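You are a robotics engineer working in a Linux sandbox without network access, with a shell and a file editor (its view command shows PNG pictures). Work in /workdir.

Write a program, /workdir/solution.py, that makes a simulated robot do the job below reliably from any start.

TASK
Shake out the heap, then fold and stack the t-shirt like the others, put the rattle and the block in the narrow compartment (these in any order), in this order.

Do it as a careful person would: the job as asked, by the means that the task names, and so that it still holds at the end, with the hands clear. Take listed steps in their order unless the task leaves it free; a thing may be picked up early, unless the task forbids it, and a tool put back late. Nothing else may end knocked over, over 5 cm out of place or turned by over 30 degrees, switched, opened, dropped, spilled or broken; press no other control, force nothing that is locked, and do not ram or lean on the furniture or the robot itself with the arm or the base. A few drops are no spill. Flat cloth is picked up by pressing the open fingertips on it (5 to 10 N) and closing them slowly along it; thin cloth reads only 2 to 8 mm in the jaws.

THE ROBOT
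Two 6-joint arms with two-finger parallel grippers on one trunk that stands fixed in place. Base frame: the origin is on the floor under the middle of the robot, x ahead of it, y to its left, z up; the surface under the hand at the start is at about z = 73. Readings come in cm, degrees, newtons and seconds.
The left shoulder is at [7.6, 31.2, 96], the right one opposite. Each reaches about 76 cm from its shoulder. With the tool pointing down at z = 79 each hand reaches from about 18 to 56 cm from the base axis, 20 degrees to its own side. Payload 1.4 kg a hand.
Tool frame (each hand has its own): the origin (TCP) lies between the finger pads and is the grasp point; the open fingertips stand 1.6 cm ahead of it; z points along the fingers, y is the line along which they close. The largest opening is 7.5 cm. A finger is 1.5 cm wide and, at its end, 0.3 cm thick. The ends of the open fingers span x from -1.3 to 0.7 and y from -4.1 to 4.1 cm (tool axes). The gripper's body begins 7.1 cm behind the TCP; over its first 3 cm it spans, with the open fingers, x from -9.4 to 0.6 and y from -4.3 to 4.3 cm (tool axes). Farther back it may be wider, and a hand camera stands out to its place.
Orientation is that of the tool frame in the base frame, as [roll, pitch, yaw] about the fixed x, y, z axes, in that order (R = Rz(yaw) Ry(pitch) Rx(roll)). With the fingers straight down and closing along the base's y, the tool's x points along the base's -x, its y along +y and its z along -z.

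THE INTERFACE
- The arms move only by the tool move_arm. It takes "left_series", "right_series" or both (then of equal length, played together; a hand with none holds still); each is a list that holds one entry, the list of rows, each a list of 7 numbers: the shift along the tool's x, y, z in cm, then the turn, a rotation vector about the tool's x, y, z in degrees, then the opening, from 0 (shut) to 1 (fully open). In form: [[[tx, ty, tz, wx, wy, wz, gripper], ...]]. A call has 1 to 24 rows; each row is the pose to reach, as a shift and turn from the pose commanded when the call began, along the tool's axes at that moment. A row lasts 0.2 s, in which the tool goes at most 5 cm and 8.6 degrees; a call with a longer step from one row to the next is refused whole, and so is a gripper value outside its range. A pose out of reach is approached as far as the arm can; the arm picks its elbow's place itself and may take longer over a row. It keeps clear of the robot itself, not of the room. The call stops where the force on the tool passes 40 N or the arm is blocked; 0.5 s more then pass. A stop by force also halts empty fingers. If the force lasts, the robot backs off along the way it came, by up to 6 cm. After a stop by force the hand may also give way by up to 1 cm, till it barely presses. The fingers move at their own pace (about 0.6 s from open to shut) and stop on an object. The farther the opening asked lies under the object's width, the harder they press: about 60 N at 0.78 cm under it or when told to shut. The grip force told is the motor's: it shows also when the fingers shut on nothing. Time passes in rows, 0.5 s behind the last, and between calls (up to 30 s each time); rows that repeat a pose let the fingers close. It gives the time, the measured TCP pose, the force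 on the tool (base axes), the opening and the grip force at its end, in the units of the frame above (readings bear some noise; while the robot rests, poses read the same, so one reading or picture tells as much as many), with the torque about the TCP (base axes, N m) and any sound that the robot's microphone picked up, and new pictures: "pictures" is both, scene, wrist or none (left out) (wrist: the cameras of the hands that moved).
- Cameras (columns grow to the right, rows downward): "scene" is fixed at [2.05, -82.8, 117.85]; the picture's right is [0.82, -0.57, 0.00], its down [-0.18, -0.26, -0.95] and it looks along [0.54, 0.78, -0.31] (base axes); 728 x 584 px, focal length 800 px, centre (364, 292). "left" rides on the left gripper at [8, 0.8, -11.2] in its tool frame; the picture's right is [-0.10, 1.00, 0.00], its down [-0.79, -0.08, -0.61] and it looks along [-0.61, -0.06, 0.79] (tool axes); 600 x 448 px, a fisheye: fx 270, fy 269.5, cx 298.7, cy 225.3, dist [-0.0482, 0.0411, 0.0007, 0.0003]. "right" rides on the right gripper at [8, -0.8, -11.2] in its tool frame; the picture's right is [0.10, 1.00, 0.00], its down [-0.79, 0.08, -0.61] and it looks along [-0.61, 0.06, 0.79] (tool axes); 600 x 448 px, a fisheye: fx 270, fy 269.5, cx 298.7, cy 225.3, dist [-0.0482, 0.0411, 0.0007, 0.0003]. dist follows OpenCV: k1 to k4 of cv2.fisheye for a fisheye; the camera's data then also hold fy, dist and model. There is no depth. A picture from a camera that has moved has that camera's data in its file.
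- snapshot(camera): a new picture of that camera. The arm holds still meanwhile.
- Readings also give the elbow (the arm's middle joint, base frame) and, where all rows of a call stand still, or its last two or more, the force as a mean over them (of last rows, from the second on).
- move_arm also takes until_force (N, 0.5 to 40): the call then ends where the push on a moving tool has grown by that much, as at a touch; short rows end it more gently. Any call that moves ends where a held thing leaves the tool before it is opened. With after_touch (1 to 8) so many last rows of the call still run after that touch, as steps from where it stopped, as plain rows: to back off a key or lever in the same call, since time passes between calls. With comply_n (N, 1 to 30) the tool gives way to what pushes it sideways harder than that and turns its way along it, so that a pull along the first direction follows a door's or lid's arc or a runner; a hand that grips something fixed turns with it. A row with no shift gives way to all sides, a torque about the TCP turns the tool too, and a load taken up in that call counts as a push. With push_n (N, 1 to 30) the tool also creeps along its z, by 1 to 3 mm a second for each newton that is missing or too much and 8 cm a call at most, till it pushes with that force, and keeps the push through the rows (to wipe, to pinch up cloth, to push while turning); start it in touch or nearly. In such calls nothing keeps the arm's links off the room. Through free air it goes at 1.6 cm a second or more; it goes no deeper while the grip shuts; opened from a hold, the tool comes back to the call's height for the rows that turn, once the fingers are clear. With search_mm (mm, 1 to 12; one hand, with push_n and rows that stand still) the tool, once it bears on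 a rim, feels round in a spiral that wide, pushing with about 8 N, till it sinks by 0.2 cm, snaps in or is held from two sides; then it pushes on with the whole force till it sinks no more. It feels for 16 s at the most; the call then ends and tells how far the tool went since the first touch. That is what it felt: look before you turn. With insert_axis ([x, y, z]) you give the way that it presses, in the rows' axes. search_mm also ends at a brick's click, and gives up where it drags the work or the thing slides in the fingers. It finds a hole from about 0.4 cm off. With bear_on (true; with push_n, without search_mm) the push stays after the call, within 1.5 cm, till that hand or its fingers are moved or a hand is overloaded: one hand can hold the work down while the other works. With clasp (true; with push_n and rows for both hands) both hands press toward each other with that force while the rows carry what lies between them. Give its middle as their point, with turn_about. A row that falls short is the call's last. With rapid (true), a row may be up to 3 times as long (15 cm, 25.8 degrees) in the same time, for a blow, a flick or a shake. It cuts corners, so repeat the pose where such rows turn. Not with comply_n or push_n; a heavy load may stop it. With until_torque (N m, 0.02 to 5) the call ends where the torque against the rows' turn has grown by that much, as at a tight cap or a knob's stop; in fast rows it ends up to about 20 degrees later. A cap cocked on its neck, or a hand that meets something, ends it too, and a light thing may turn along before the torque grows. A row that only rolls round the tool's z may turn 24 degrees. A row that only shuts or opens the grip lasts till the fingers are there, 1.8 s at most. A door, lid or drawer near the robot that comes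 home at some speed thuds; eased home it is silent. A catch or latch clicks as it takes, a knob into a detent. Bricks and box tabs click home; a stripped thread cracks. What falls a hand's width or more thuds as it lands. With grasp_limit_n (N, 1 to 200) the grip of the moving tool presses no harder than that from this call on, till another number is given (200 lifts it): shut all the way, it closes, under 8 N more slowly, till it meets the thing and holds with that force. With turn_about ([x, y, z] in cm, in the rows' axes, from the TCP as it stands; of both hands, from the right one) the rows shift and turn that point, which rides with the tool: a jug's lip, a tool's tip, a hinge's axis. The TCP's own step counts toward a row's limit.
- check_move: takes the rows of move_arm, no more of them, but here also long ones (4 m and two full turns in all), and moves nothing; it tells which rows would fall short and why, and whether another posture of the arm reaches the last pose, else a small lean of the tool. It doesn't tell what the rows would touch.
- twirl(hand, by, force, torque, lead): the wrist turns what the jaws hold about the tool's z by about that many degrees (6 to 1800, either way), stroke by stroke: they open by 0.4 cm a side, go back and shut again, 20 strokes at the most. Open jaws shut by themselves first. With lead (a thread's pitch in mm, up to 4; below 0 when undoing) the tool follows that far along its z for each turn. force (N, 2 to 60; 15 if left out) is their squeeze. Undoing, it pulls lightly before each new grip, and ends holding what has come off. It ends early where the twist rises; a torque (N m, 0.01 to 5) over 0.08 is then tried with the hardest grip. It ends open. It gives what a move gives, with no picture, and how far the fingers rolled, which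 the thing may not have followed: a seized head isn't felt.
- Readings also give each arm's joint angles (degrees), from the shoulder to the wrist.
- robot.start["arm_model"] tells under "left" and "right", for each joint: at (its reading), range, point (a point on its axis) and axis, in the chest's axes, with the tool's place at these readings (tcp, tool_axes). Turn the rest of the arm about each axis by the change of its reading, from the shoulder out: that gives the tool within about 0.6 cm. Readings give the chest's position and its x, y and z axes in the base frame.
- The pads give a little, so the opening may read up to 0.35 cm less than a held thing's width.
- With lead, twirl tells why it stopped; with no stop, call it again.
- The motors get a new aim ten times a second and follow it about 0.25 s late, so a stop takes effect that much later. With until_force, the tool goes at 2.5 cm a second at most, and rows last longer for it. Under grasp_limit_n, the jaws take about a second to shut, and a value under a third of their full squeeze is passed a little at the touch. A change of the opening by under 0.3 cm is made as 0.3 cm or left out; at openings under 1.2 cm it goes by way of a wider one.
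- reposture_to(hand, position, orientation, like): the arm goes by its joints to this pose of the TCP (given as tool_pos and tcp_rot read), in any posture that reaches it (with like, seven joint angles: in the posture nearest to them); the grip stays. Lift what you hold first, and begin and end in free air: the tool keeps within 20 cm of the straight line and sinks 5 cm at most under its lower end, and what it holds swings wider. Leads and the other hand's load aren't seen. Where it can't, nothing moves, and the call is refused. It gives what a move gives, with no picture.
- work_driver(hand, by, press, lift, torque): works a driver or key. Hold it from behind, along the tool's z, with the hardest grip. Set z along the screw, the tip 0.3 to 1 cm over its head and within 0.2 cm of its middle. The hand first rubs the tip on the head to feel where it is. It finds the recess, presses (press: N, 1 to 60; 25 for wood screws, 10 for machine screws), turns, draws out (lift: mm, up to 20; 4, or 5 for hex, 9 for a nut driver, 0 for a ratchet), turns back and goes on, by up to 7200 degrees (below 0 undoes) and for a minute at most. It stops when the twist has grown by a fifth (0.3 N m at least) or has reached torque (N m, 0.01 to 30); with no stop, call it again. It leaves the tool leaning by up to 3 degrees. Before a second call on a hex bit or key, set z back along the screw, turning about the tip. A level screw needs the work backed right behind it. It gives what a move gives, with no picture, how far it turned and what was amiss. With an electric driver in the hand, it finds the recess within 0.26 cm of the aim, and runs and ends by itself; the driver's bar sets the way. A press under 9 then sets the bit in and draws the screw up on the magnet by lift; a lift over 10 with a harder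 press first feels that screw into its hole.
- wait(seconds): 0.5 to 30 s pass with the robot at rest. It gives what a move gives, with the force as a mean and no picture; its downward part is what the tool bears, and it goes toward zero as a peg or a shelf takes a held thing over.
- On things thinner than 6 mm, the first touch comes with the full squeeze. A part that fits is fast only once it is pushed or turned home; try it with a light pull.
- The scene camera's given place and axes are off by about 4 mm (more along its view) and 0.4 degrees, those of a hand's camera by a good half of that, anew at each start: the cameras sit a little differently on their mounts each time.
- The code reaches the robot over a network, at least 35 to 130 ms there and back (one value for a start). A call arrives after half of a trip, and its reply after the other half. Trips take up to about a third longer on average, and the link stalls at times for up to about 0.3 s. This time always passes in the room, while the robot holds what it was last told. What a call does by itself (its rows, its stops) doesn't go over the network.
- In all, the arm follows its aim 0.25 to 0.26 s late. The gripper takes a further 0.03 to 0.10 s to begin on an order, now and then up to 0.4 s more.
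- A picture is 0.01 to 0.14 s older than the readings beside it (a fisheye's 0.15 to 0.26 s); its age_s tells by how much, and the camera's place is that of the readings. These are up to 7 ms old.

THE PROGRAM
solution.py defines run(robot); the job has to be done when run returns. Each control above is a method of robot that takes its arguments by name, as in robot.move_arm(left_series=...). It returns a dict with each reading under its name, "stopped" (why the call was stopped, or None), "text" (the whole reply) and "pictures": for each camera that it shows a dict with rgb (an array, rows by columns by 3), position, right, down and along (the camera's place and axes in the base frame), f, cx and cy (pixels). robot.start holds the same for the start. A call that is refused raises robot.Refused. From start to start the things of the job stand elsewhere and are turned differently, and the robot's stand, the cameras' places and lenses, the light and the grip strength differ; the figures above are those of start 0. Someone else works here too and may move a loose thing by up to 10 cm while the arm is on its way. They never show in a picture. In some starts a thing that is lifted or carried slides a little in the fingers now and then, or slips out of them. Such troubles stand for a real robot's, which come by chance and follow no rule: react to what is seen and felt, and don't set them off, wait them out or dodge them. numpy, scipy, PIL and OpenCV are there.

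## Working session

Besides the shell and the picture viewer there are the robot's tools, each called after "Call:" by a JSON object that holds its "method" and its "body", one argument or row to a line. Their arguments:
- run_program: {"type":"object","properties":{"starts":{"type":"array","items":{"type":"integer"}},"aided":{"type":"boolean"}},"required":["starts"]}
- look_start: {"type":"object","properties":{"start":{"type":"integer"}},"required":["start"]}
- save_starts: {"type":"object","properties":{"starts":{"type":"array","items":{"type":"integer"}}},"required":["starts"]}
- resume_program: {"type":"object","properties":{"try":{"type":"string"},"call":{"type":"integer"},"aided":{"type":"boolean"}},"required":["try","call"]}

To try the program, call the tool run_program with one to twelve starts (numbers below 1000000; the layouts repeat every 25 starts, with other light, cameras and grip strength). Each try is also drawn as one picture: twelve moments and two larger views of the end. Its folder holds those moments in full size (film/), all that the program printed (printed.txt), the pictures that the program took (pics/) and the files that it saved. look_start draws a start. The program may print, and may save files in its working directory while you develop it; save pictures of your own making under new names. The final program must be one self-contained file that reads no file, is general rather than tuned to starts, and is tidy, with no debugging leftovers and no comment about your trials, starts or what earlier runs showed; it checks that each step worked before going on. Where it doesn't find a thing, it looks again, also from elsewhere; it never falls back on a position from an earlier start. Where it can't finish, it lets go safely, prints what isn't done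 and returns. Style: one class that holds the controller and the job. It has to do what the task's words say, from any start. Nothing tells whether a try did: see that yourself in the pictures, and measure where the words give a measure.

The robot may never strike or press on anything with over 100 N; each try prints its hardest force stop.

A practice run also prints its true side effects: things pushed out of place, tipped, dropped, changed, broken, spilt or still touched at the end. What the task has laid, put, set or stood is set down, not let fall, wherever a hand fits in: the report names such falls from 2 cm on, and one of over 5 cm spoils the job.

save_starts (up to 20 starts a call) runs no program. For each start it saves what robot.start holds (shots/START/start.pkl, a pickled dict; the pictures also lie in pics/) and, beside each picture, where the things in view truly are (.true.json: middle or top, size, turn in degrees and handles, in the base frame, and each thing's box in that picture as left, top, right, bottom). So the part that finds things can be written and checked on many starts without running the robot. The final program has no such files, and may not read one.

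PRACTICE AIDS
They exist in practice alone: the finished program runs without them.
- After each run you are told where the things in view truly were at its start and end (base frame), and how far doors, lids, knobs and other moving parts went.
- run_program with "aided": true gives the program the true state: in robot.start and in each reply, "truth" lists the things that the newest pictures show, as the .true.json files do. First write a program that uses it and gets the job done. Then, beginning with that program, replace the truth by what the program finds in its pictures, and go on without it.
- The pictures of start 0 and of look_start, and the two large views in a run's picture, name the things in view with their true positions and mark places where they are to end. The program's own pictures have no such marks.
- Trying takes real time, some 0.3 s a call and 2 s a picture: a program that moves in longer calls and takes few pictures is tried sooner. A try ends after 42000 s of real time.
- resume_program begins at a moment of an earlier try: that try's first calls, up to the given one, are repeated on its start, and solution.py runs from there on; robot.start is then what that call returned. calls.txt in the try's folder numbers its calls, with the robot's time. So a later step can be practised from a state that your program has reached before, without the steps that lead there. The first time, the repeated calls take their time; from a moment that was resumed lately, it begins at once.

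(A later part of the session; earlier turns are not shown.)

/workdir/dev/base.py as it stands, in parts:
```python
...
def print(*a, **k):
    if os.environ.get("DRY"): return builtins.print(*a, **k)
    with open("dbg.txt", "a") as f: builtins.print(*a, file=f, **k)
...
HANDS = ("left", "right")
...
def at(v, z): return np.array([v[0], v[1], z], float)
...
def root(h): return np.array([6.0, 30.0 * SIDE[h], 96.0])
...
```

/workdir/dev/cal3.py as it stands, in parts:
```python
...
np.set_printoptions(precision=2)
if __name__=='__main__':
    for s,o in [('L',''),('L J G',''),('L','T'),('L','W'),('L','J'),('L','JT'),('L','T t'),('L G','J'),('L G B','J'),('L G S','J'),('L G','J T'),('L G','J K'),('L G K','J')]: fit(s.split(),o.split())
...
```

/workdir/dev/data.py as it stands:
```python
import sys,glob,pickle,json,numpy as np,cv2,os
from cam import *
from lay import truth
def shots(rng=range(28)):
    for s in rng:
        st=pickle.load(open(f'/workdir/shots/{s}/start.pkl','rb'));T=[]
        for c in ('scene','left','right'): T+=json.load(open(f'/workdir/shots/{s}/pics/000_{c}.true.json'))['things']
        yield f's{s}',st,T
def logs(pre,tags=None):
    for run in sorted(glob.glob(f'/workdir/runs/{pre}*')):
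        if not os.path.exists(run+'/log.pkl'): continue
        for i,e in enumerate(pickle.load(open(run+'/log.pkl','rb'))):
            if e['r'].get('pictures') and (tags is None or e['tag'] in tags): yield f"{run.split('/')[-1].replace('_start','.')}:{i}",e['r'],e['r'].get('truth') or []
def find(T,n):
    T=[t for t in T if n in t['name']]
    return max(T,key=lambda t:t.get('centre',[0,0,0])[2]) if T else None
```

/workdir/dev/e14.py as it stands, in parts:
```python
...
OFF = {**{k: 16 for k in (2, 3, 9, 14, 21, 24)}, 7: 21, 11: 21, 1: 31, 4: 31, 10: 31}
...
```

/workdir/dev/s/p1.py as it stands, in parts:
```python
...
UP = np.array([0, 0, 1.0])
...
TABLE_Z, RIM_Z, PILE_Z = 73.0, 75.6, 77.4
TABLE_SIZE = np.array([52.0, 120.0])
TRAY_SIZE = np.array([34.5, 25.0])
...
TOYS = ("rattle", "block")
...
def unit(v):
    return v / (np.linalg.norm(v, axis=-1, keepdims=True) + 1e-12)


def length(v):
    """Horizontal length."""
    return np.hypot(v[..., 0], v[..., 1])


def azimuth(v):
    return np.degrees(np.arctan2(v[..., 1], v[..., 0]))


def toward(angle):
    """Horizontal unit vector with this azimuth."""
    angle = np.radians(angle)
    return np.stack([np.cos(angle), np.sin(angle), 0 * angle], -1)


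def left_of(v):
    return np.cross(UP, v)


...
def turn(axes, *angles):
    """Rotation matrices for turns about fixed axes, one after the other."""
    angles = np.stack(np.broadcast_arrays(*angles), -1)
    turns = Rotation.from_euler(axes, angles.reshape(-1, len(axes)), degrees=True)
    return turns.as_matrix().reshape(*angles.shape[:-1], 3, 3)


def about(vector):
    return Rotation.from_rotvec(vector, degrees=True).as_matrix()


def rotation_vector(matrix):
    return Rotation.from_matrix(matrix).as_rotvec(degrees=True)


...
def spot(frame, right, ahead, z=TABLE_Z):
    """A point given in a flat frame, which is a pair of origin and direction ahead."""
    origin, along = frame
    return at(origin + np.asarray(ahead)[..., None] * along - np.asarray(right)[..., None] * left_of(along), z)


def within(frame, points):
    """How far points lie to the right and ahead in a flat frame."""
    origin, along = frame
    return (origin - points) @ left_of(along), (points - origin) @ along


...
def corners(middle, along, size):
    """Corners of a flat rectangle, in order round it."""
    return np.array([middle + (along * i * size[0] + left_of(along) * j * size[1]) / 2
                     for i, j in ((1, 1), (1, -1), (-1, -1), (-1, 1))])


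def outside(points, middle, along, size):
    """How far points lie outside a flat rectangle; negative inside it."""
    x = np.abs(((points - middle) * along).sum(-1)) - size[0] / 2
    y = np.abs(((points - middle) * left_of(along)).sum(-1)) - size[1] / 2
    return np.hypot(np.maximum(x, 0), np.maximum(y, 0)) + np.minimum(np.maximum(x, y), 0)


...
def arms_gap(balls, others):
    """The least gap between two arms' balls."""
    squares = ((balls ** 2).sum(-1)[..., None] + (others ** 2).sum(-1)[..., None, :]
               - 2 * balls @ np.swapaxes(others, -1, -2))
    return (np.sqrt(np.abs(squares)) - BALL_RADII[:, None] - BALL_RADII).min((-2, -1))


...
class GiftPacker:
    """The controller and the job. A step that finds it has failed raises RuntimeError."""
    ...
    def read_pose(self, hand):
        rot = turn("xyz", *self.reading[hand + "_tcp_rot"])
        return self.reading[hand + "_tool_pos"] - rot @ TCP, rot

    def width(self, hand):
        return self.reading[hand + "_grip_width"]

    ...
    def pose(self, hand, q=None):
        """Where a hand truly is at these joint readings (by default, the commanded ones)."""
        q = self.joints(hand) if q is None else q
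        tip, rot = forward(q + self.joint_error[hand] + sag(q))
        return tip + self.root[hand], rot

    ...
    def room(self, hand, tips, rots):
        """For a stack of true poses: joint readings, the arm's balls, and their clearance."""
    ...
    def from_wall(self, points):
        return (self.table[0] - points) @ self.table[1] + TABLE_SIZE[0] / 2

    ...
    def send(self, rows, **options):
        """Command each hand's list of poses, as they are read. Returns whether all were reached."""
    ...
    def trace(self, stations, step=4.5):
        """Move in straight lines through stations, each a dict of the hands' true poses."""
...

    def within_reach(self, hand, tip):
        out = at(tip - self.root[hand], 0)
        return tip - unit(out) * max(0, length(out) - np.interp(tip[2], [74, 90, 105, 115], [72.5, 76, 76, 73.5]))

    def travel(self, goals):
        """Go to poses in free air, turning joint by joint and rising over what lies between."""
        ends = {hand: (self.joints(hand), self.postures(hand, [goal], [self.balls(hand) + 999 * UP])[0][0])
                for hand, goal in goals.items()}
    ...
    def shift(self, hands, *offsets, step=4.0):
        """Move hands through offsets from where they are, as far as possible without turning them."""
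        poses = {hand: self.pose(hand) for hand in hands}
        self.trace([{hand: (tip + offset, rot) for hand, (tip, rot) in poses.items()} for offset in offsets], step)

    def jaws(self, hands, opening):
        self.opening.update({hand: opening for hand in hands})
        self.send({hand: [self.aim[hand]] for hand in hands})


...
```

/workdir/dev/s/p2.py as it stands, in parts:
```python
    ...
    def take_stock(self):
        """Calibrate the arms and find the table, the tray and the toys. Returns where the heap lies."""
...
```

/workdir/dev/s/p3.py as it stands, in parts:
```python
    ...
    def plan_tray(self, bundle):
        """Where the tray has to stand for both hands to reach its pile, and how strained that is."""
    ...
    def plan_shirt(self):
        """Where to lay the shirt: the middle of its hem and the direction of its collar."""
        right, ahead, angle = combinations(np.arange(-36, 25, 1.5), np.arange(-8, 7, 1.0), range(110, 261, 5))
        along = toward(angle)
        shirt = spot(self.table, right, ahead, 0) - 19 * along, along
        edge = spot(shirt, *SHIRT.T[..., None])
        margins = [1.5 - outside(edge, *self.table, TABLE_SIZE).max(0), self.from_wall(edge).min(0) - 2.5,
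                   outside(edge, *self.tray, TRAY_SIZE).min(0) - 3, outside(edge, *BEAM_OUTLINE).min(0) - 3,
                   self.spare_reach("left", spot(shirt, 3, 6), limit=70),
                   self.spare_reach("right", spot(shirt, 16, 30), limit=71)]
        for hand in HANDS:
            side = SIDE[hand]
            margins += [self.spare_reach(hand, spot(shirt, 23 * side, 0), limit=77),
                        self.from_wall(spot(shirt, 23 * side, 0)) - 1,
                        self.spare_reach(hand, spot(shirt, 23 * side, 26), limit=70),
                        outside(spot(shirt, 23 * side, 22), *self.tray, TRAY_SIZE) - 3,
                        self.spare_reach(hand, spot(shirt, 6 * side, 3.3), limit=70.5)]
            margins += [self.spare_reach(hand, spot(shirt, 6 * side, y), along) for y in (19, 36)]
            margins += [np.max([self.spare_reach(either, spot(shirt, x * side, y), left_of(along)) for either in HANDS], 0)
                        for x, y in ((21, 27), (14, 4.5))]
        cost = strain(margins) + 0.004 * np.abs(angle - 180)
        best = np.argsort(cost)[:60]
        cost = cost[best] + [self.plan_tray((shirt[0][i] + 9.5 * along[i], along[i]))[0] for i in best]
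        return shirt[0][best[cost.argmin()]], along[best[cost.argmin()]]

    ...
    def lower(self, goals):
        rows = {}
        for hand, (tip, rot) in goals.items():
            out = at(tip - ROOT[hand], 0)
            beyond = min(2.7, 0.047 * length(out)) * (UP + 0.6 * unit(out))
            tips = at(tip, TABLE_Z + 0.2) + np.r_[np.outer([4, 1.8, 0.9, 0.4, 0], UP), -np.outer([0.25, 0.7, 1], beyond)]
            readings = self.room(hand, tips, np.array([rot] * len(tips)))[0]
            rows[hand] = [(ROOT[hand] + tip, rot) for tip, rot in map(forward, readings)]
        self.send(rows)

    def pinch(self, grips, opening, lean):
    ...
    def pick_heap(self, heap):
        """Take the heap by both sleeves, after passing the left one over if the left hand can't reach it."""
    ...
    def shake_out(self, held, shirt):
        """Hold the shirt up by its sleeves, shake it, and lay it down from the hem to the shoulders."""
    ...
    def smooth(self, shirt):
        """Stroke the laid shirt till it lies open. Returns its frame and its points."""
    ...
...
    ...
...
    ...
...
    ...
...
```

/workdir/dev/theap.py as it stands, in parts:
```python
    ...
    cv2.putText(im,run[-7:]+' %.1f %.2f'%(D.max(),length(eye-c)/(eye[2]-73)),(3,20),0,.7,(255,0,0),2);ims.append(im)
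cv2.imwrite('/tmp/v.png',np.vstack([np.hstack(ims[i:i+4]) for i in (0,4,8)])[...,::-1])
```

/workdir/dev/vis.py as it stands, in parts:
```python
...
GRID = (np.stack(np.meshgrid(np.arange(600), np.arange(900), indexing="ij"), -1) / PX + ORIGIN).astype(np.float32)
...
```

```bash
            option = self.level(at(point - inward * opening * JAWS / 2, TABLE_Z + 0.2), *grip[2:], 10)
            return self.choose({hand: option})[1] + abs(length(target - ROOT[hand]) - 40)

        hand = min(HANDS, key=effort)
        way = self.turn_over(self.pinch({hand: grip}, opening, 10), {hand: target}, height, 48)
        self.release({hand: way * (1 + height / 6)}, 0.3)

    def fold_sides(self, shirt, cloth):
        """Fold in the sleeves, then the corners of the hem. Returns the points of the strip."""
        for side, z in ((-1, 75.2), (1, 75.8)):
            out = spot((0, shirt[1]), 0.97 * side, -0.26, 0)
            point = farthest(cloth[np.abs(within(shirt, cloth)[1] - 27) < 2], out, 2) - 2.6 * out
            x, y = within(shirt, point)
            self.fold_edge(point, -out, spot(shirt, 19.3 * side - x, y - 0.7, z), 0.5, 0.7 * (abs(x) - 8))
        for _ in range(5):
            cloth = self.see_shirt(shirt, 74)
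            x, y = within(shirt, cloth)
            y -= y.min()
            width, side = max((np.percentile(side * x[y < 6], 99.5), side) for side in (1, -1))
            if width < 9.4:
                return cloth
            out = -side * left_of(shirt[1])
            point = farthest(cloth[np.abs(y - 4.5) < 0.7], out) - 3.2 * out
            self.fold_edge(point, -out, spot(shirt, 5.5 * side, within(shirt, point)[1] - 0.5, 74.6), 0.7, 3.5)
        raise RuntimeError("the shirt's sides stick out")

    @staticmethod
    def axis(cloth, along):
        """The frame at the rear end of an oblong of cloth, and its length."""
        for _ in range(2):
            y = cloth @ along
            rear, front = cloth[y < y.min() + 7.5].mean(0), cloth[y > y.max() - 7.5].mean(0)
            along = unit(front - rear)
        y = (cloth - rear) @ along
        return (rear + along * y.min(), along), np.ptp(y)

    def pinch_end(self, cloth, frame, inset, opening):
        """Pinch both corners at the rear end of an oblong; its left corner goes to the hand on that side."""
        x, y = within(frame, cloth)
        sides = np.percentile(x[np.abs(y - 4.5) < 0.5], [0, 100]) + [2.5, -2.5]
        points = [spot(frame, side, y[np.abs(x - side) < 0.5].min() + inset) for side in sides]
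        points.sort(key=lambda point: -point[1])
        return self.pinch({hand: (point, frame[1], azimuth(frame[1]), 30) for hand, point in zip(HANDS, points)}, opening, 33)

    def fold_in_half(self, shirt, cloth):
        """Lay the shoulders over onto the hem, so that the collar shows. Returns the bundle's frame."""
        top, size = self.axis(cloth, -shirt[1])
        held = self.pinch_end(cloth, top, 3.8, 0.65)
        targets = {hand: spot(top, 1.03 * within(top, tip)[0], size - 3.3, 75.3) for hand, (tip, _) in held.items()}
        way = self.turn_over(held, targets, 14, 0)
        self.release(dict.fromkeys(HANDS, 4 * way), 0.4)
        return spot(top, 0, size - PILE_SIZE[0] / 2), top[1]

    def see_bundle(self, bundle):
        return self.see_cloth(self.view_of(corners(*bundle, PILE_SIZE + 10)), 74.5)

    def stack(self, bundle, pile):
        """Lift the bundle by the corners of its fold and lay it on the pile, collar first."""
        cloth = self.see_bundle(bundle)
        fold, size = self.axis(cloth, bundle[1])
        held = self.pinch_end(cloth, fold, 4.4, 0.9)
        hang, across = size - 4.6, left_of(pile[1])
        sides = {hand: within(fold, self.measured(hand))[0] for hand in HANDS}
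        swivel = wrap(azimuth(pile[1]) - azimuth(fold[1]))
        lift = [{hand: (tip + fold[1] * hang * ahead + rise * UP, rot) for hand, (tip, rot) in held.items()}
                for ahead, rise in ((0.07, 0.42 * hang), (0.34, 0.82 * hang), (0.8, hang), (0.5, hang + 9.5))]
        lay = [{hand: self.within_reach(hand, spot(pile, sides[hand], size / 2 - hang * np.cos(t) + 2 * np.sin(t) ** 2,
                                                   79 + 0.93 * hang * np.sin(t))) for hand in HANDS}
               for t in np.radians([85, 70, 50, 30, 15, 0])]
        rots, _ = self.choose({hand: self.bent(hand, [lay[-1][hand], lay[-3][hand]], turn("z", swivel) @ held[hand][1], across)
                               for hand in HANDS})
        start, end = spot(fold, 0, 1.2 + 0.5 * hang), spot(pile, 0, size / 2 + 2)
        carry = [{hand: (spot((start + (end - start) * t, toward(azimuth(fold[1]) + swivel * t)), sides[hand], 0, 83 + hang - t),
                         about(t * rotation_vector(rots[hand] @ rot.T)) @ rot) for hand, (_, rot) in held.items()}
                 for t in (0.33, 0.67, 1)]
        self.trace(lift + carry, 3)
        self.trace([{hand: (tips[hand], rots[hand]) for hand in HANDS} for tips in lay], 2.5)
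        self.settle(lay[-1])
        self.release({hand: 1.2 * SIDE[hand] * across - 2.5 * pile[1] for hand in HANDS}, 0.45)
        self.stacked = True

    # ---- The tray ----

    def find_tray(self):
        """Look at the tray afresh. Returns the view of it."""
        view = self.view_of(at(corners(*self.tray, TRAY_SIZE + 6), RIM_Z), ["right"])
        tray = self.see_tray([view]) or self.see_tray(self.survey())
        if tray is None:
            raise RuntimeError("the tray is not in view")
        self.tray = tray[0], tray[1] * np.sign(tray[1] @ self.tray[1])
        return view

    def clear_of_beam(self, tray, leeway):
        """A place within leeway of the given one at which the stack stays best clear of the robot's beam."""
        radius, angle = combinations(np.linspace(0, leeway, 8), range(0, 360, 15))
        moved = tray[0] + radius[:, None] * toward(angle), tray[1]
        stack = spot(moved, *np.array(combinations((-9, -4, 0, 4, 9), (-14.5, -10, -5, 0, 5)))[..., None])
        cost = (radius + 5 * np.maximum(1.5 - outside(stack, *BEAM_OUTLINE).min(0), 0)
                + 20 * np.maximum(0.5 - self.from_wall(corners(*moved, TRAY_SIZE)).min(0), 0))
        return moved[0][cost.argmin()], tray[1]

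    def slide_tray(self, goal):
        """Slide the tray by a side of its rim."""
        shift, swivel = goal[0] - self.tray[0], wrap(azimuth(goal[1]) - azimuth(self.tray[1]))
        path = [self.clear_of_beam((self.tray[0] + shift * t, toward(azimuth(self.tray[1]) + swivel * t)),
                                   length(shift) * t * (1 - t) * 1.5) for t in np.linspace(0, 1, 6)]
        options = []
        for right, ahead in ((-12.1, 13.5), (12.1, 13.5), (-12.1, 4), (12.1, 4), (-12.1, -7), (12.1, -7)):
            tips = [spot(tray, right, ahead, 74.3) for tray in path]
            points, rots, cost = self.level(tips[0], azimuth(self.tray[1]) + 90, 0, 10)
            cost = cost + self.crowding("right", [tips[-1], tips[-1] + 7 * UP], turn("z", swivel) @ rots)
            rots, cost = self.choose({"right": (points, rots, cost)})
            lever = abs((tips[0] - self.tray[0]) @ left_of(unit(shift)))
            options.append((cost + lever + (ahead < 9) * (15 + 100 * self.stacked) + 10 * (right > 0), tips, rots["right"]))
        cost, tips, rot = min(options, key=lambda option: option[0])
        if cost > NO_ROOM:
            raise RuntimeError("the tray is out of reach")
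        self.opening["right"] = 0.42
        self.reach({"right": (tips[0] + 9 * UP, rot)})
        self.trace([{"right": (tips[0] + 3 * UP, rot)}], 3)
        self.settle({"right": tips[0] + 3 * UP})
        self.shift(["right"], -3 * UP, step=1.5)
        self.jaws(["right"], 0.0)
        if 0.3 < self.width("right") < 1.5:
            self.tray = None
            try:
                self.trace([{"right": (tip, turn("z", swivel * t) @ rot)} for tip, t in zip(tips[1:], np.arange(1, 6) / 5)], 2)
            finally:
                self.tray = goal[0] + at(self.measured("right") - tips[-1], 0), goal[1]
        self.jaws(["right"], 0.33)
        self.shift(["right"], 9 * UP)

    def bring_tray(self, goal, tolerance):
        """Slide the tray till it is seen to stand at the goal. Returns the last view of it."""
        view = self.find_tray()
        for _ in range(3):
            if length(self.tray[0] - goal[0]) < tolerance and self.tray[1] @ goal[1] > 0.98:
                break
            self.slide_tray(goal)
            view = self.find_tray()
        return view

    # ---- The toys ----

    def toy_grips(self, name, hand):
        """Fingertip points, rotations and costs of the ways in which a hand can take a toy."""
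        middle, along = self.toys[name]
        sides, rolls = ((0, 180), (-20, 0, 20)) if name == "rattle" else ((0, 90, 180, 270), (0,))
        side, off, lean, roll = combinations(sides, range(-40, 41, 10), range(-20, 65, 7), rolls)
        yaw = azimuth(along) + side + off
        rots = about(toward(yaw) * roll[:, None]) @ tool(yaw, lean)
        tips = at(middle + 1.2 * rots[:, :, 2], middle[2] - 0.9)
        cost = (0.5 * np.abs(lean - 10) + off ** 2 / 20 + np.abs(roll)
                + self.crowding(hand, [tips, hover(tips, rots), tips + 12 * UP], rots))
        return tips, rots, cost

    def plan_carry(self, name, hand, places):
        """The best way for a hand to take a toy to one of the places (point, azimuths or None, cost)."""
        tips, rots, cost = self.toy_grips(name, hand)
        best, plans = np.argsort(cost)[:60], []
        for place, angles, extra in places:
            grip, angle, roll = combinations(best, range(0, 360, 20) if angles is None else angles,
                                             (-20, -10, 0, 10, 20) if name == "rattle" else (0,))
            held_along = azimuth(rots[grip][:, :, 1]) - 90
            turns = about(toward(angle) * roll[:, None]) @ turn("z", angle - held_along)
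            down, there = place + turns @ (tips[grip] - self.toys[name][0])[..., None] @ [1], turns @ rots[grip]
            total = (cost[grip] + extra + np.abs(roll) + 100 * np.abs(there[:, 2, 1]) ** 2
                     + self.crowding(hand, [down, down + 12 * UP], there))
            i = total.argmin()
            plans.append((total[i], hand, (tips[grip[i]], rots[grip[i]]), (down[i], there[i]), (place, toward(angle[i]))))
        return min(plans, key=lambda plan: plan[0])

    def find_toy(self, name):
        """Look for a toy where it was last known to be, and then everywhere."""
        last = self.toys.pop(name, None)
        if last is not None:
            self.toys.update(self.see_toys(self.view_of(ring(last[0], 17)), None))
        for sweep in (0, 1):
            if name not in self.toys:
                self.note_toys(self.survey(sweep))
        if name not in self.toys:
            raise RuntimeError(f"the {name} was not found")

    def carry_toy(self, name, places, hands=HANDS):
        """Pick a toy up and set it down at one of the places."""
        for _ in range(5):
            cost, hand, (tip, rot), _, _ = min((self.plan_carry(name, hand, places) for hand in hands), key=lambda plan: plan[0])
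            if cost > NO_ROOM:
                raise RuntimeError(f"the {name} is out of reach")
            self.opening[hand] = 1.0
            self.reach({hand: (hover(tip, rot), rot)})
            seen = self.see_toys(self.look([hand])[0], None).get(name)
            if seen is None or length(seen[0] - self.toys[name][0]) > 3:
                self.find_toy(name)
                continue
            self.toys[name] = seen
            cost, _, (tip, rot), (down, there), result = self.plan_carry(name, hand, places)
            if cost < NO_ROOM and self.take_toy(name, hand, tip, rot):
                break
            self.find_toy(name)
        else:
            raise RuntimeError(f"the {name} could not be picked up")
        self.travel({hand: (down + 12 * UP, there)})
        self.trace([{hand: (down + 3.5 * UP, there)}], 3)
        self.settle({hand: down + 3.5 * UP})
        self.shift([hand], -3.5 * UP, step=1.0)
        self.jaws([hand], min(1.0, (self.width(hand) + 1.6) / JAWS))
        self.shift([hand], 2 * UP - 2 * there[:, 2], 12 * UP - 2 * there[:, 2], step=3)
        self.toys[name] = result

    def take_toy(self, name, hand, tip, rot):
        """Grip a toy and lift it. Returns whether it is held."""
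        self.opening[hand] = 0.7 if name == "rattle" else 1.0
        near = (tip + hover(tip, rot)) / 2
        self.trace([{hand: (hover(tip, rot), rot)}, {hand: (near, rot)}])
        self.settle({hand: near})
        self.shift([hand], tip - near, step=1.5)
        self.jaws([hand], 0.0)
        held = 0.7 < self.width(hand) < 4.4
        if not held:
            self.jaws([hand], 1.0)
        self.shift([hand], 12 * UP, step=3)
        return held and self.width(hand) > 0.7

    def free_places(self, name, taken, wanted):
        """Places for a toy on the bare table, away from the taken rectangles and as near as may be to a point."""
        points = spot(self.table, *combinations(range(-52, 53, 3), range(-19, 18, 3)), MIDDLE_Z[name])
        taken = taken + [(*toy, TOY_SIZE[other]) for other, toy in self.toys.items() if other != name]
        gap = np.min([outside(points, *area) for area in taken + [(*self.tray, TRAY_SIZE), BEAM_OUTLINE]], 0)
        places = []
        for hand in HANDS:
            cost = (15 * np.maximum(TOY_SIZE[name][0] / 2 + 5 - gap, 0) + 0.3 * length(points - wanted)
                    + 3 * np.maximum(np.abs(length(points - ROOT[hand]) - 38) - 12, 0))
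            places += [(points[i], None, cost[i]) for i in np.argsort(cost)[:6:2]]
        return places

    def make_room(self, heap, shirt):
        """Set aside the toys that lie where the shirt or the tray will be."""
        tray = self.plan_tray((spot(shirt, 0, 9.5), shirt[1]))[1]
        taken = [(spot(shirt, 0, 10), shirt[1], (20, 32)), (spot(shirt, 0, 28), shirt[1], (22, 48)),
                 (heap, self.table[1], (22, 24)), (*tray, TRAY_SIZE)]
        for name in sorted(self.toys, key=lambda name: -length(self.toys[name][0] - heap)):
            if min(outside(corners(*self.toys[name], TOY_SIZE[name]), *area).min() for area in taken) < 3:
                self.carry_toy(name, self.free_places(name, taken, self.toys[name][0]))

    def packed(self, name):
        compartment = spot(self.tray, 0, COMPARTMENT_IN_TRAY), self.tray[1], (7.7, 23.4)
        ends = TOY_SIZE[name][:2] - 3.5
        return name in self.toys and outside(corners(*self.toys[name], ends), *compartment).max() < -0.5

    def pack_toy(self, name):
        """Put a toy into the compartment, by way of the table between the arms if no hand reaches both."""
        if name not in self.toys:
            self.find_toy(name)
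        for _ in range(3):
            angles = azimuth(self.tray[1]) + np.array([90, -90] if name == "rattle" else [-30, -15, 0, 15, 30, 165, 180, 195])
            places = [(spot(self.tray, TOY_IN_COMPARTMENT[name], COMPARTMENT_IN_TRAY, MIDDLE_Z[name] + 0.6), angles, 0)]
            if min(self.plan_carry(name, hand, places)[0] for hand in HANDS) < 130:
                break
            self.carry_toy(name, self.free_places(name, [], ROOT["right"] + 38 * toward(40)))
        self.carry_toy(name, places)
        self.toys.update(self.see_toys(self.find_tray(), None))
        if not self.packed(name):
            raise RuntimeError(f"the {name} is not in the compartment")

    # ---- The job ----

    def run(self):
        heap = self.take_stock()
        home = self.tray
        shirt = self.plan_shirt()
        self.make_room(heap, shirt)
        self.shake_out(self.pick_heap(heap), shirt)
        shirt, cloth = self.smooth(shirt)
        bundle = self.fold_in_half(shirt, self.fold_sides(shirt, cloth))
        view = self.bring_tray(self.plan_tray(bundle)[1], 2.5)
        self.stack(bundle, self.see_pile(view))
        self.find_tray()
        for name in TOYS:
            self.pack_toy(name)
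        self.bring_tray(self.clear_of_beam(home, 2.5), 1.8)


def run(robot):
    GiftPacker(robot).run()
E
python - <<'E'
p=open('/workdir/dev/s/p1.py').read()
p=p.replace("JAWS = 7.5\n","BEAM_OUTLINE = (BEAM[0], np.array([1.0, 0, 0]), 2 * BEAM[2])\nJAWS = 7.5\nNO_ROOM = 450\n")
p=p.replace('''def forward(q):''','''def strain(margins):
    """A cost that grows fast as any of the margins, in cm, runs out."""
    return np.exp(-np.array(margins) / 2).sum(0)


def hover(tips, rots):
    """Where a hand waits before a grip, with the thing in its camera's view."""
    return tips - 6 * rots[..., 2] + 4 * UP


def forward(q):''')
p=p.replace("60 * (off / slack) ** 2","60 * (off / max(slack, 1)) ** 2")
open('/workdir/dev/s/p1.py','w').write(p)
p=open('/workdir/dev/s/p2.py').read()
p=p.replace("BEAM[0], toward(0), 2 * BEAM[2]) < 1","*BEAM_OUTLINE) < 1")
open('/workdir/dev/s/p2.py','w').write(p)
E
```

```text
(no output)
```

```bash
cd /workdir/dev; ls s; cat > mklay.py <<'E'
import pickle,glob,numpy as np
from data import *
ROT=(4,6,8,9,10,13,15,19,20);OFF={**{k:16 for k in (2,3,9,14,21,24)},7:21,11:21,1:31,4:31,10:31};out={}
for n,st,T in shots(range(25)):
    k=int(n[1:])
    if not find(T,'gift tray'):
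        for run in sorted(glob.glob(f'/workdir/runs/*_start{k}'))[::-1]:
            if os.path.exists(run+'/log.pkl'):
                U=[t for e in pickle.load(open(run+'/log.pkl','rb')) for t in e['r'].get('truth') or [] if 'gift tray' in t['name']]
                if U: T.append(U[0]);break
    t=find(T,'gift tray')
    if t is None:
        c=find(T,'compartment');a=np.radians(c['yaw']+90);t=dict(centre=np.array(c['top'])-12.9*np.array([np.cos(a),np.sin(a),0]),yaw=c['yaw'])
    for p in st['pictures'].values(): p['rgb']=None
    out[k]=dict(start=st,yaw=-45*(k in ROT),off=OFF.get(k,26),tray=t,**{n:find(T,n) for n in ('green','rattle','block')})
pickle.dump(out,open('layouts.pkl','wb'))
E
python mklay.py; cat > dry2.py <<'E'
"""dry2.py layouts [v]: the job on a kinematic stand-in with perfect sight"""
import sys,pickle,time,inspect,traceback
exec(compile(''.join(open(f'/workdir/dev/s/p{i}.py').read() for i in (1,2,3)),'sol','exec'))
np.set_printoptions(precision=1,suppress=True,linewidth=200,legacy='1.25')
LAY=pickle.load(open('/workdir/dev/layouts.pkl','rb'));V=len(sys.argv)>2
def stage():
    f=sys._getframe();n=[]
    while f: 
        if f.f_code.co_filename=='sol': n.append(f.f_code.co_name)
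        f=f.f_back
    return [x for x in n[::-1] if x not in ('run','send','drive','trace','<lambda>','<genexpr>','attempt','work','fold_shirt')]
class Fake:
    class Refused(Exception): pass
    def __init__(s,st):
        s.start=st;s.cur=dict(st);s.t=0;s.notes={};s.times={};s.rows=[]
        s.p={h:(np.array(st[h+'_tool_pos']),turn('xyz',*st[h+'_tcp_rot'])) for h in HANDS}
    def note(s,k,v): k='.'.join(stage()[:1]+stage()[1:][-1:])+':'+k;s.notes[k]=min(s.notes.get(k,1e9),round(float(v),1))
    def move_arm(s,**kw):
        k=3 if kw.get('rapid') else 1;P0=dict(s.p);H=[h for h in HANDS if h+'_series' in kw];n=len(kw[H[0]+'_series'][0]);assert 0<n<=24
        for i in range(n):
            for h in H:
                r=np.array(kw[h+'_series'][0][i]);p0,R0=P0[h];p,R=p0+R0@r[:3],R0@about(r[3:6]);assert 0<=r[6]<=1
                assert np.linalg.norm(p-s.p[h][0])<=5*k and np.linalg.norm(rotation_vector(R@s.p[h][1].T))<=8.6*k,('step',np.linalg.norm(p-s.p[h][0]),np.linalg.norm(rotation_vector(R@s.p[h][1].T)))
                s.p[h]=(p,R);s.cur[h+'_tool_pos']=list(p);s.cur[h+'_tcp_rot']=list(Rotation.from_matrix(R).as_euler('xyz',degrees=True));s.cur[h+'_grip_width']=max(.8,7.5*r[6])
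            B={h:s.g.room(h,s.p[h][0]-s.p[h][1]@TCP,s.p[h][1][None]) for h in HANDS}
            s.rows.append((stage(),dict(s.p),{h:B[h][0][0] for h in HANDS}))
            for h in H:
                q=B[h][0][0];over=np.maximum(q-JOINT_HIGH,JOINT_LOW-q).max()
                if -50<B[h][2][0]<-.8 and 'lower' not in stage() and 'jaws' not in stage(): s.note(h[0]+'gap',B[h][2][0])
                if over>3: s.note(h[0]+'lim',-over)
                if s.g.table is not None and s.g.from_wall(s.p[h][0])<1.5: s.note('wall',s.g.from_wall(s.p[h][0]))
            a=arms_gap(B['left'][1][0],B['right'][1][0])
            if a<2: s.note('arms',a)
        s.t+=.2*n+.6;s.times[stage()[0]]=s.times.get(stage()[0],0)+.2*n+.6;s.cur['stopped']=None;return dict(s.cur)
def poly(frame,P):
    X=spot(frame,*np.array(P,float).T);m=np.zeros(GRID.shape[:2],np.uint8);cv2.fillPoly(m,[((X-GRID[0,0])[:,1::-1]*CELLS_PER_CM).astype(np.int32)],1);return GRID[m>0].astype(float)
def sym(h): h=np.array(h,float);return np.r_[h,h[::-1]*[-1,1]]
HEAP=(np.array([(80,762),(100,742),(92,700),(100,655),(185,650),(235,610),(295,568),(308,598),(350,612),(388,648),(383,678),(342,688),(340,862),(290,865),(260,838),(195,822),(162,843)])-[240,720])/14*[1,-1]
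class Dry(GiftPacker):
    def look(s,hands): s.send({h:[s.aim[h]] for h in hands});return [None]*len(hands)
    def calibrate(s,v): return dict(heap=s.heap0[0])
    def see_table(s,*a): f=toward(s.L['yaw']);return f*(s.L['off']+26)+left_of(f)*(s.heap0[0]@left_of(f)-4),f
    def see_tray(s,v): return s.tray or (at(np.array(s.L['tray']['centre']),0),toward(s.L['tray']['yaw']+90))
    def see_pile(s,v): return spot(s.tray,0,PILE_IN_TRAY),s.tray[1]
    def note_toys(s,v): s.toys={**{n:(np.array(s.L[n]['centre']),toward(s.L[n]['yaw'])) for n in TOYS},**s.toys}
    def see_toys(s,*a): return dict(s.toys)
    def plan_shirt(s): s.plan=super().plan_shirt();return s.plan
    def choose(s,o):
        r,c=super().choose(o)
        if c>200 and stage()[-1] not in('effort','slide_tray'): s.robot.note('cost',-c)
        return r,c
    def carry_toy(s,n,*a,**k): p=s.toys[n];super().carry_toy(n,*a,**k);s.moves.append((n,p,s.toys[n]))
    def slide_tray(s,g): s.trays.append(s.tray);super().slide_tray(g)
    def see_cloth(s,v,z):
        st=stage();s.n[st[0]]=n=s.n.get(st[0],0)+1
        if 'pick_heap' in st: return poly((s.heap0[0]+(n-1)*9*unit(ROOT['left']-s.heap0[0]),s.heap0[1]),HEAP)
        if 'fold_sides' in st: return poly(s.plan,np.clip(sym([(10.5,0),(8.7,20),(8.7,36.5),(4.8,38.5)]),[-8.5 if n>2 else -20,-9],[8.5 if n>1 else 20,50]))
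        if 'see_bundle' in st: return poly(s.plan,sym([(8.7,-.5),(8.7,18.7)]))
        return poly(s.plan,SHIRT)
if __name__=='__main__':
  ims=[]
  for k in eval(sys.argv[1]):
    L=LAY[k];r=Fake(L['start']);g=r.g=Dry(r);g.L=L;g.n={};g.moves=[];g.trays=[];c=np.array(L['green']['centre']);g.heap0=c,toward(azimuth(np.array(L['green']['neck'])-c)+23);t=time.time();err=''
    try: getattr(g,'work',g.run)()
    except Exception as e: err='EXC '+repr(e)+' '+str([f'{f.name}:{f.lineno}' for f in traceback.extract_tb(e.__traceback__)][2:])
    print(k,'a %.0f'%(azimuth(g.plan[1])%360) if hasattr(g,'plan') else '','T %.0f+%.0f'%(r.t,time.time()-t),'toys',len(g.moves),' '.join(f'{a}={b}' for a,b in r.notes.items()),err,flush=True)
    if V: print({a:round(b) for a,b in r.times.items()})
    im=np.full((360,380,3),255,np.uint8);px=lambda X:np.int32(np.c_[(70-X[:,1])*2.3,(115-X[:,0])*2.3])
    def draw(X,c,w=1): cv2.polylines(im,[px(np.array(X))],True,c,w)
    draw(corners(*g.table,TABLE_SIZE),(0,0,0));draw(corners(*BEAM_OUTLINE),(90,90,90));draw(spot(g.heap0,*HEAP.T),(0,200,0))
    for h in HANDS: draw(ROOT[h]+67.5*toward(np.arange(0,360,5)),(200,200,200))
    if hasattr(g,'plan'): draw(spot(g.plan,*SHIRT.T),(0,120,0),2)
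    for i,T in enumerate(g.trays+[g.tray]*(g.tray is not None)): draw(corners(*T,TRAY_SIZE),(0,120,220),1+(i==0))
    for n,a,b in g.moves:
        col=(255,0,0) if n=='rattle' else (0,0,255);draw(corners(*a,TOY_SIZE[n]),col);draw(corners(*b,TOY_SIZE[n]),col);draw([a[0],b[0]],col)
    cv2.putText(im,str(k),(5,25),0,.8,(0,0,0),2);ims.append(im[30:330])
  ims+=[ims[0]*0]*(-len(ims)%5);cv2.imwrite('/tmp/v.png',np.vstack([np.hstack(ims[i:i+5]) for i in range(0,len(ims),5)]))
E
export OMP_NUM_THREADS=1; python dry2.py "[22,4]" v
```

```text
p1.py
p2.py
p3.py
22 a 180 T 314+16 toys 5  
{'take_stock': 21, 'make_room': 17, 'pick_heap': 11, 'shake_out': 11, 'smooth': 26, 'fold_sides': 67, 'fold_in_half': 13, 'bring_tray': 36, 'stack': 24, 'find_tray': 5, 'pack_toy': 82}
4 a 235 T 100+7 toys 1 make_room.travel:wall=-0.8 EXC AssertionError(('step', 3.4128140197783523, 16.6235446328564)) ['fold_sides:982', 'fold_edge:973', 'pinch:837', 'press:815', 'lower:825', 'send:373', 'move_arm:23']
{'take_stock': 22, 'make_room': 23, 'pick_heap': 12, 'shake_out': 13, 'smooth': 27, 'fold_sides': 3}
```

```bash
cd /workdir/dev; wc s/*.py; grep -h "def " s/*.py | sed 's/(.*//' | sort | uniq -d
```

```text
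  503  3034 23784 s/p1.py
  256  1882 15303 s/p2.py
  494  3492 28581 s/p3.py
 1253  8408 67668 total
```

```bash
cd /workdir/dev; cat > ed.py <<'E'
import glob
def rep(a,b,n=1):
    hits=[f for f in sorted(glob.glob('/workdir/dev/s/p?.py')) if a in open(f).read()]
    assert hits and (n==0 or sum(open(f).read().count(a) for f in hits)==n),('no unique match',a[:70],hits)
    for f in hits: t=open(f).read().replace(a,b);open(f,'w').write(t)
def fn(name,new):
    import re
    for f in sorted(glob.glob('/workdir/dev/s/p?.py')):
        L=open(f).read().split('\n')
        for i,l in enumerate(L):
            m=re.match(r'( *)def %s\('%name,l)
            if m:
                j=i+1
                while j<len(L) and (not L[j].strip() or L[j].startswith(m[1]+' ')): j+=1
                while not L[j-1].strip(): j-=1
                if '@staticmethod' in L[i-1]: i-=1
                open(f,'w').write('\n'.join(L[:i]+(new.strip('\n').split('\n') if new else [])+L[j+(not new):]));return
    raise Exception('no fn '+name)
E
python - <<'E'
from ed import *
rep('''            rows[hand] = [(ROOT[hand] + tip, rot) for tip, rot in map(forward, readings)]
        self.send(rows)
''','''            rows[hand] = [(ROOT[hand] + tip, rot) for tip, rot in map(forward, readings)]
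        self.send(rows)
''')
rep("np.array([rot] * len(tips)))[0]","np.array([self.pose(hand)[1]] * len(tips)))[0]")
rep('''        for hand, (tip, rot) in goals.items():
            out = at(tip - ROOT[hand], 0)''','''        for hand, (tip, _) in goals.items():
            out = at(tip - ROOT[hand], 0)''')
fn('within_reach','''
    def within_reach(self, hand, tip):
        if self.table is not None:
            tip = tip - self.table[1] * max(0, 2 - self.from_wall(tip))
        out = at(tip - self.root[hand], 0)
        return tip - unit(out) * max(0, length(out) - np.interp(tip[2], [74, 90, 105, 115], [72.5, 76, 76, 73.5]))
''')
E
cat > dall.sh <<'E'
export OMP_NUM_THREADS=1 OPENBLAS_NUM_THREADS=1; cd /workdir/dev
sed "s#/tmp/v.png#/tmp/v1.png#" dry2.py > /tmp/dry2a.py
python /tmp/dry2a.py "[4,6,8,9,10,13,15,19,20,16]" > /tmp/a.txt & python dry2.py "[0,1,2,3,5,7,11,12,14,17,18,21,22,23,24]" > /tmp/b.txt; wait; cat /tmp/a.txt /tmp/b.txt
python -c "
import cv2,numpy as np;cv2.imwrite('/tmp/v.png',np.vstack([cv2.imread('/tmp/v1.png'),cv2.imread('/tmp/v.png')]))"
E
sed -i 's/str(k),(5,25)/str(k),(5,55)/' dry2.py; bash dall.sh
```

```text
4 a 235 T 306+16 toys 4 stack.travel:arms=1.0 stack.lower:arms=1.8 stack.jaws:arms=1.8 stack:arms=1.0 
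6 a 220 T 322+15 toys 5  
8 a 220 T 325+16 toys 4  
9 a 220 T 302+17 toys 5  
10 a 230 T 322+17 toys 4 stack.travel:arms=1.0 stack.lower:arms=1.9 stack.jaws:arms=1.9 stack:arms=1.3 
13 a 230 T 299+16 toys 4  
15 a 235 T 295+16 toys 4  
19 a 230 T 324+17 toys 4  
20 a 215 T 307+16 toys 4  
16 a 180 T 313+17 toys 4  
0 a 175 T 328+17 toys 6  
1 a 175 T 336+17 toys 6  
2 a 180 T 334+19 toys 6  
3 a 180 T 325+20 toys 6  
5 a 180 T 343+20 toys 6  
7 a 180 T 324+18 toys 6  
11 a 180 T 302+17 toys 6  
12 a 175 T 315+17 toys 5  
14 a 180 T 338+20 toys 6  
17 a 175 T 325+17 toys 5  
18 a 170 T 334+18 toys 6  
21 a 180 T 318+18 toys 5  
22 a 180 T 314+18 toys 5  
23 a 180 T 311+17 toys 5  
24 a 180 T 267+16 toys 4  
```

View /tmp/v.png

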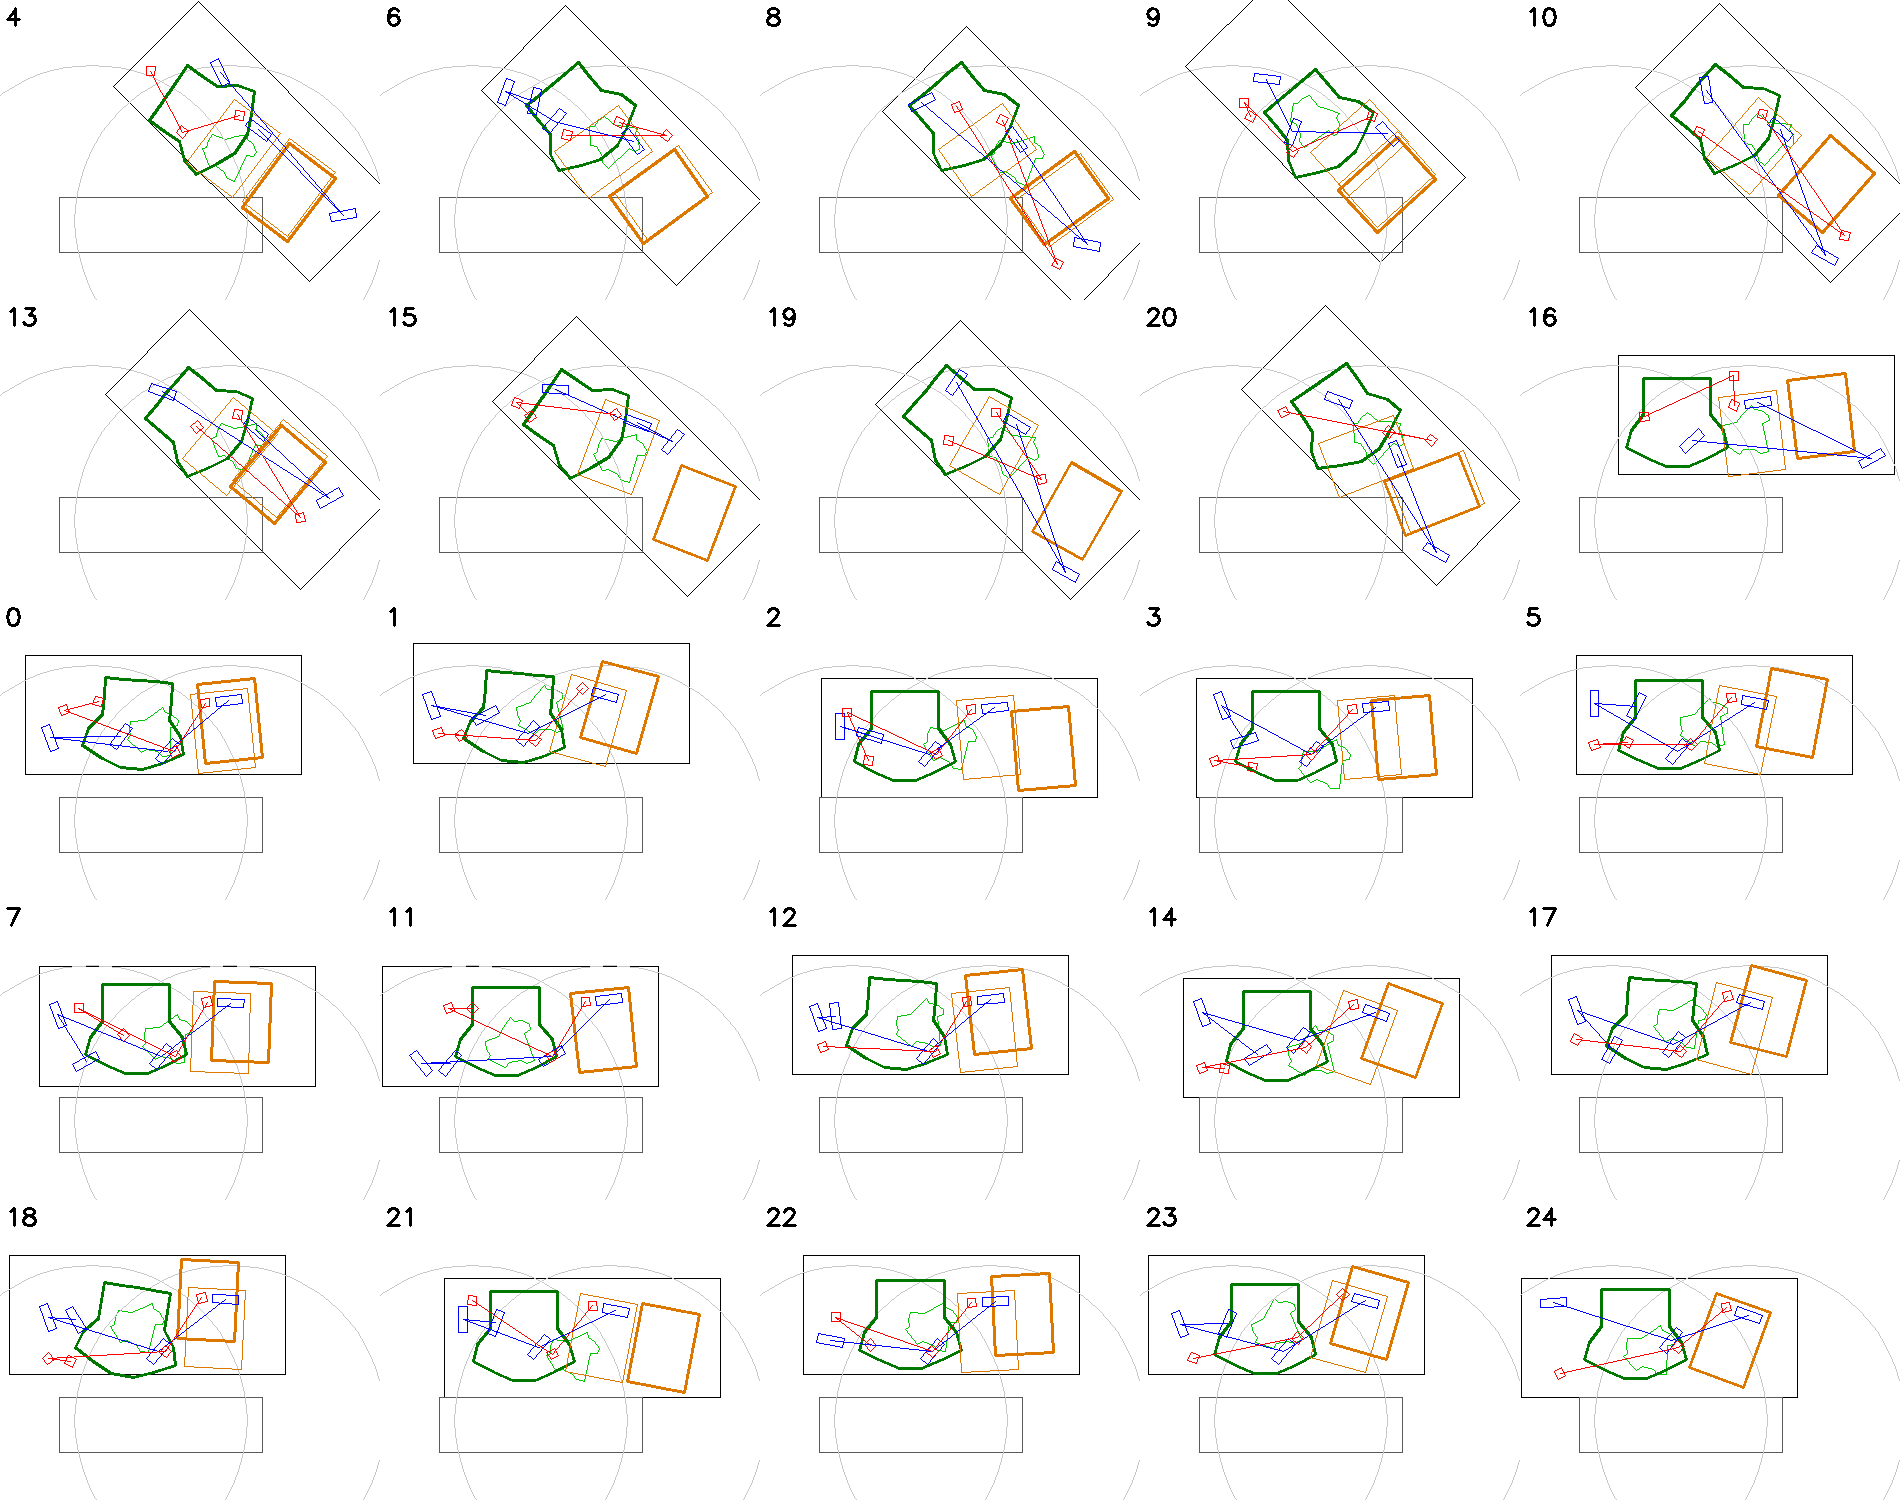

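```bash
cd /workdir/dev; python - <<'E'
from ed import *
rep('''        margins = [1.5 - outside(edge, *self.table, TABLE_SIZE).max(0), self.from_wall(edge).min(0) - 2.5,
''','''        margins = [1.5 - outside(edge, *self.table, TABLE_SIZE).max(0), self.from_wall(edge).min(0) - 2.5,
                   -outside(spot(shirt, 0, 39), *self.table, TABLE_SIZE),
''')
fn('run','''
    def let_go(self):
        """Set down whatever the hands hold, open them and raise them."""
        try:
            holding = [hand for hand in HANDS if self.opening[hand] == 0 and self.width(hand) > 0.08]
            poses = {hand: self.pose(hand) for hand in holding}
            if holding:
                self.trace([{hand: (at(tip, min(tip[2], self.ground(tip) + 1.5)), rot) for hand, (tip, rot) in poses.items()}], 2.5)
        except (RuntimeError, self.robot.Refused) as trouble:
            print(f"Could not lower the hands: {trouble}")
        self.jaws(HANDS, 0.75)
        for hand in HANDS:
            if self.pose(hand)[0][2] < 88:
                self.shift([hand], (90 - self.pose(hand)[0][2]) * UP, step=2.5)

    def ground(self, point):
        if self.tray is None or outside(point, *self.tray, TRAY_SIZE) > 0:
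            return TABLE_Z
        return PILE_Z + 2 * self.stacked if within(self.tray, point)[1] < 9 else TABLE_Z + 0.6

    def attempt(self, step, *arguments, tries=3):
        """Do a step; where it fails, let go and begin it anew."""
        for left in reversed(range(tries)):
            try:
                return step(*arguments)
            except (RuntimeError, self.robot.Refused) as trouble:
                print(f"{step.__name__}: {trouble}")
                self.let_go()
                if not left:
                    raise

    def fold_shirt(self, heap, shirt):
        self.shake_out(self.pick_heap(heap), shirt)
        shirt, cloth = self.smooth(shirt)
        return self.fold_in_half(shirt, self.fold_sides(shirt, cloth))

    def work(self):
        heap = self.take_stock()
        self.home = self.tray
        shirt = self.plan_shirt()
        self.attempt(self.make_room, heap, shirt)
        bundle = self.attempt(self.fold_shirt, heap, shirt, tries=1)
        view = self.attempt(self.bring_tray, self.plan_tray(bundle)[1], 2.5)
        self.attempt(self.stack, bundle, self.see_pile(view), tries=1)
        self.finish()

    def finish(self):
        self.find_tray()
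        for name in TOYS:
            self.attempt(self.pack_toy, name)
        self.attempt(self.bring_tray, self.clear_of_beam(self.home, 2.5), 1.8)
''')
rep("GiftPacker(robot).run()","GiftPacker(robot).work()")
E
sed -i "s/'work','fold_shirt')/'work','fold_shirt','finish')/; s/getattr(g,'work',g.run)()/g.work()/" dry2.py
cat > wrap.py <<'E'


import os, pickle, sys, time, traceback
START = int((os.getcwd().split("start") + ["0"])[1].split("_")[0].split("/")[0])
def _stage():
    f = sys._getframe(); n = []
    while f:
        if hasattr(GiftPacker, f.f_code.co_name) and not f.f_code.co_name.startswith("_"): n.append(f.f_code.co_name)
        f = f.f_back
    return [x for x in n[::-1] if x not in ("run", "send", "drive", "trace", "attempt", "work", "fold_shirt", "finish")]
class _Spy:
    def __init__(s, robot): s.robot = robot; s.start = robot.start; s.Refused = robot.Refused; s.file = open("log2.pkl", "wb"); s.n = 0; s.t0 = time.time()
    def put(s, **e): pickle.dump(dict(e, n=s.n, stage=_stage()), s.file); s.file.flush()
    def move_arm(s, **kw):
        st = _stage(); own = "pictures" in kw
        if not own and st:
            if st[-1] in ("shake_out", "stack", "turn_over"): kw["pictures"] = "both"
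            elif st[-1] == "lower" or st[-2:] in (["pinch", "jaws"], ["take_toy", "jaws"], ["carry_toy", "jaws"], ["slide_tray", "jaws"]): kw["pictures"] = "wrist"
        r = s.robot.move_arm(**kw); s.n += 1; q = {k: v for k, v in r.items() if k != "text"}; g = s.g
        q["pictures"] = {c: dict(p, rgb=cv2.imencode(".png" if own else ".jpg", p["rgb"])[1]) for c, p in (r.get("pictures") or {}).items()}
        s.put(kind="move", kw=kw, r=q, aim=dict(g.aim), wall=time.time() - s.t0, cpu=time.process_time(),
              state=dict(table=g.table, tray=g.tray, toys=dict(g.toys), joint_error=dict(g.joint_error), root=dict(g.root), stacked=g.stacked))
        return r
def _watch(name):
    f = getattr(GiftPacker, name); static = isinstance(GiftPacker.__dict__[name], staticmethod)
    def small(x):
        if isinstance(x, np.ndarray) and x.size > 200 or isinstance(x, SimpleNamespace): return None
        return [small(y) for y in x] if isinstance(x, (tuple, list)) else x
    def _w(self, *a, **k):
        out = f(*a, **k) if static else f(self, *a, **k)
        self.robot.put(kind=name, args=small(a), out=small(out)); return out
    _w.__name__ = name; setattr(GiftPacker, name, _w)
def run(robot):
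    for n in "plan_shirt align axis pinch turn_over see_pile see_tray heap_grips take_toy stack slide_tray carry_toy".split():
        if hasattr(GiftPacker, n): _watch(n)
    spy = _Spy(robot); spy.put(kind="start", r=robot.start); g = spy.g = GiftPacker(spy)
    for step in ("work", "finish"):
        try:
            getattr(g, step)(); break
        except Exception:
            tb = traceback.format_exc(); spy.put(kind="error", text=tb); print("EXC", tb[-120:])
            if "in finish" in tb: break
E
cat > build.sh <<'E'
cd /workdir/dev; cat s/p1.py s/p2.py s/p3.py $@ > ../solution.py; python -m py_compile ../solution.py && wc -l ../solution.py
E
bash build.sh wrap.py; OMP_NUM_THREADS=1 python dry2.py "[18,1]"; rm -rf ../runs/00* ../runs/01[0-5]*
```

```text
1334 ../solution.py
18 a 165 T 337+18 toys 6 smooth.travel:arms=0.8 
1 a 170 T 346+20 toys 6 smooth.travel:arms=0.3 
```

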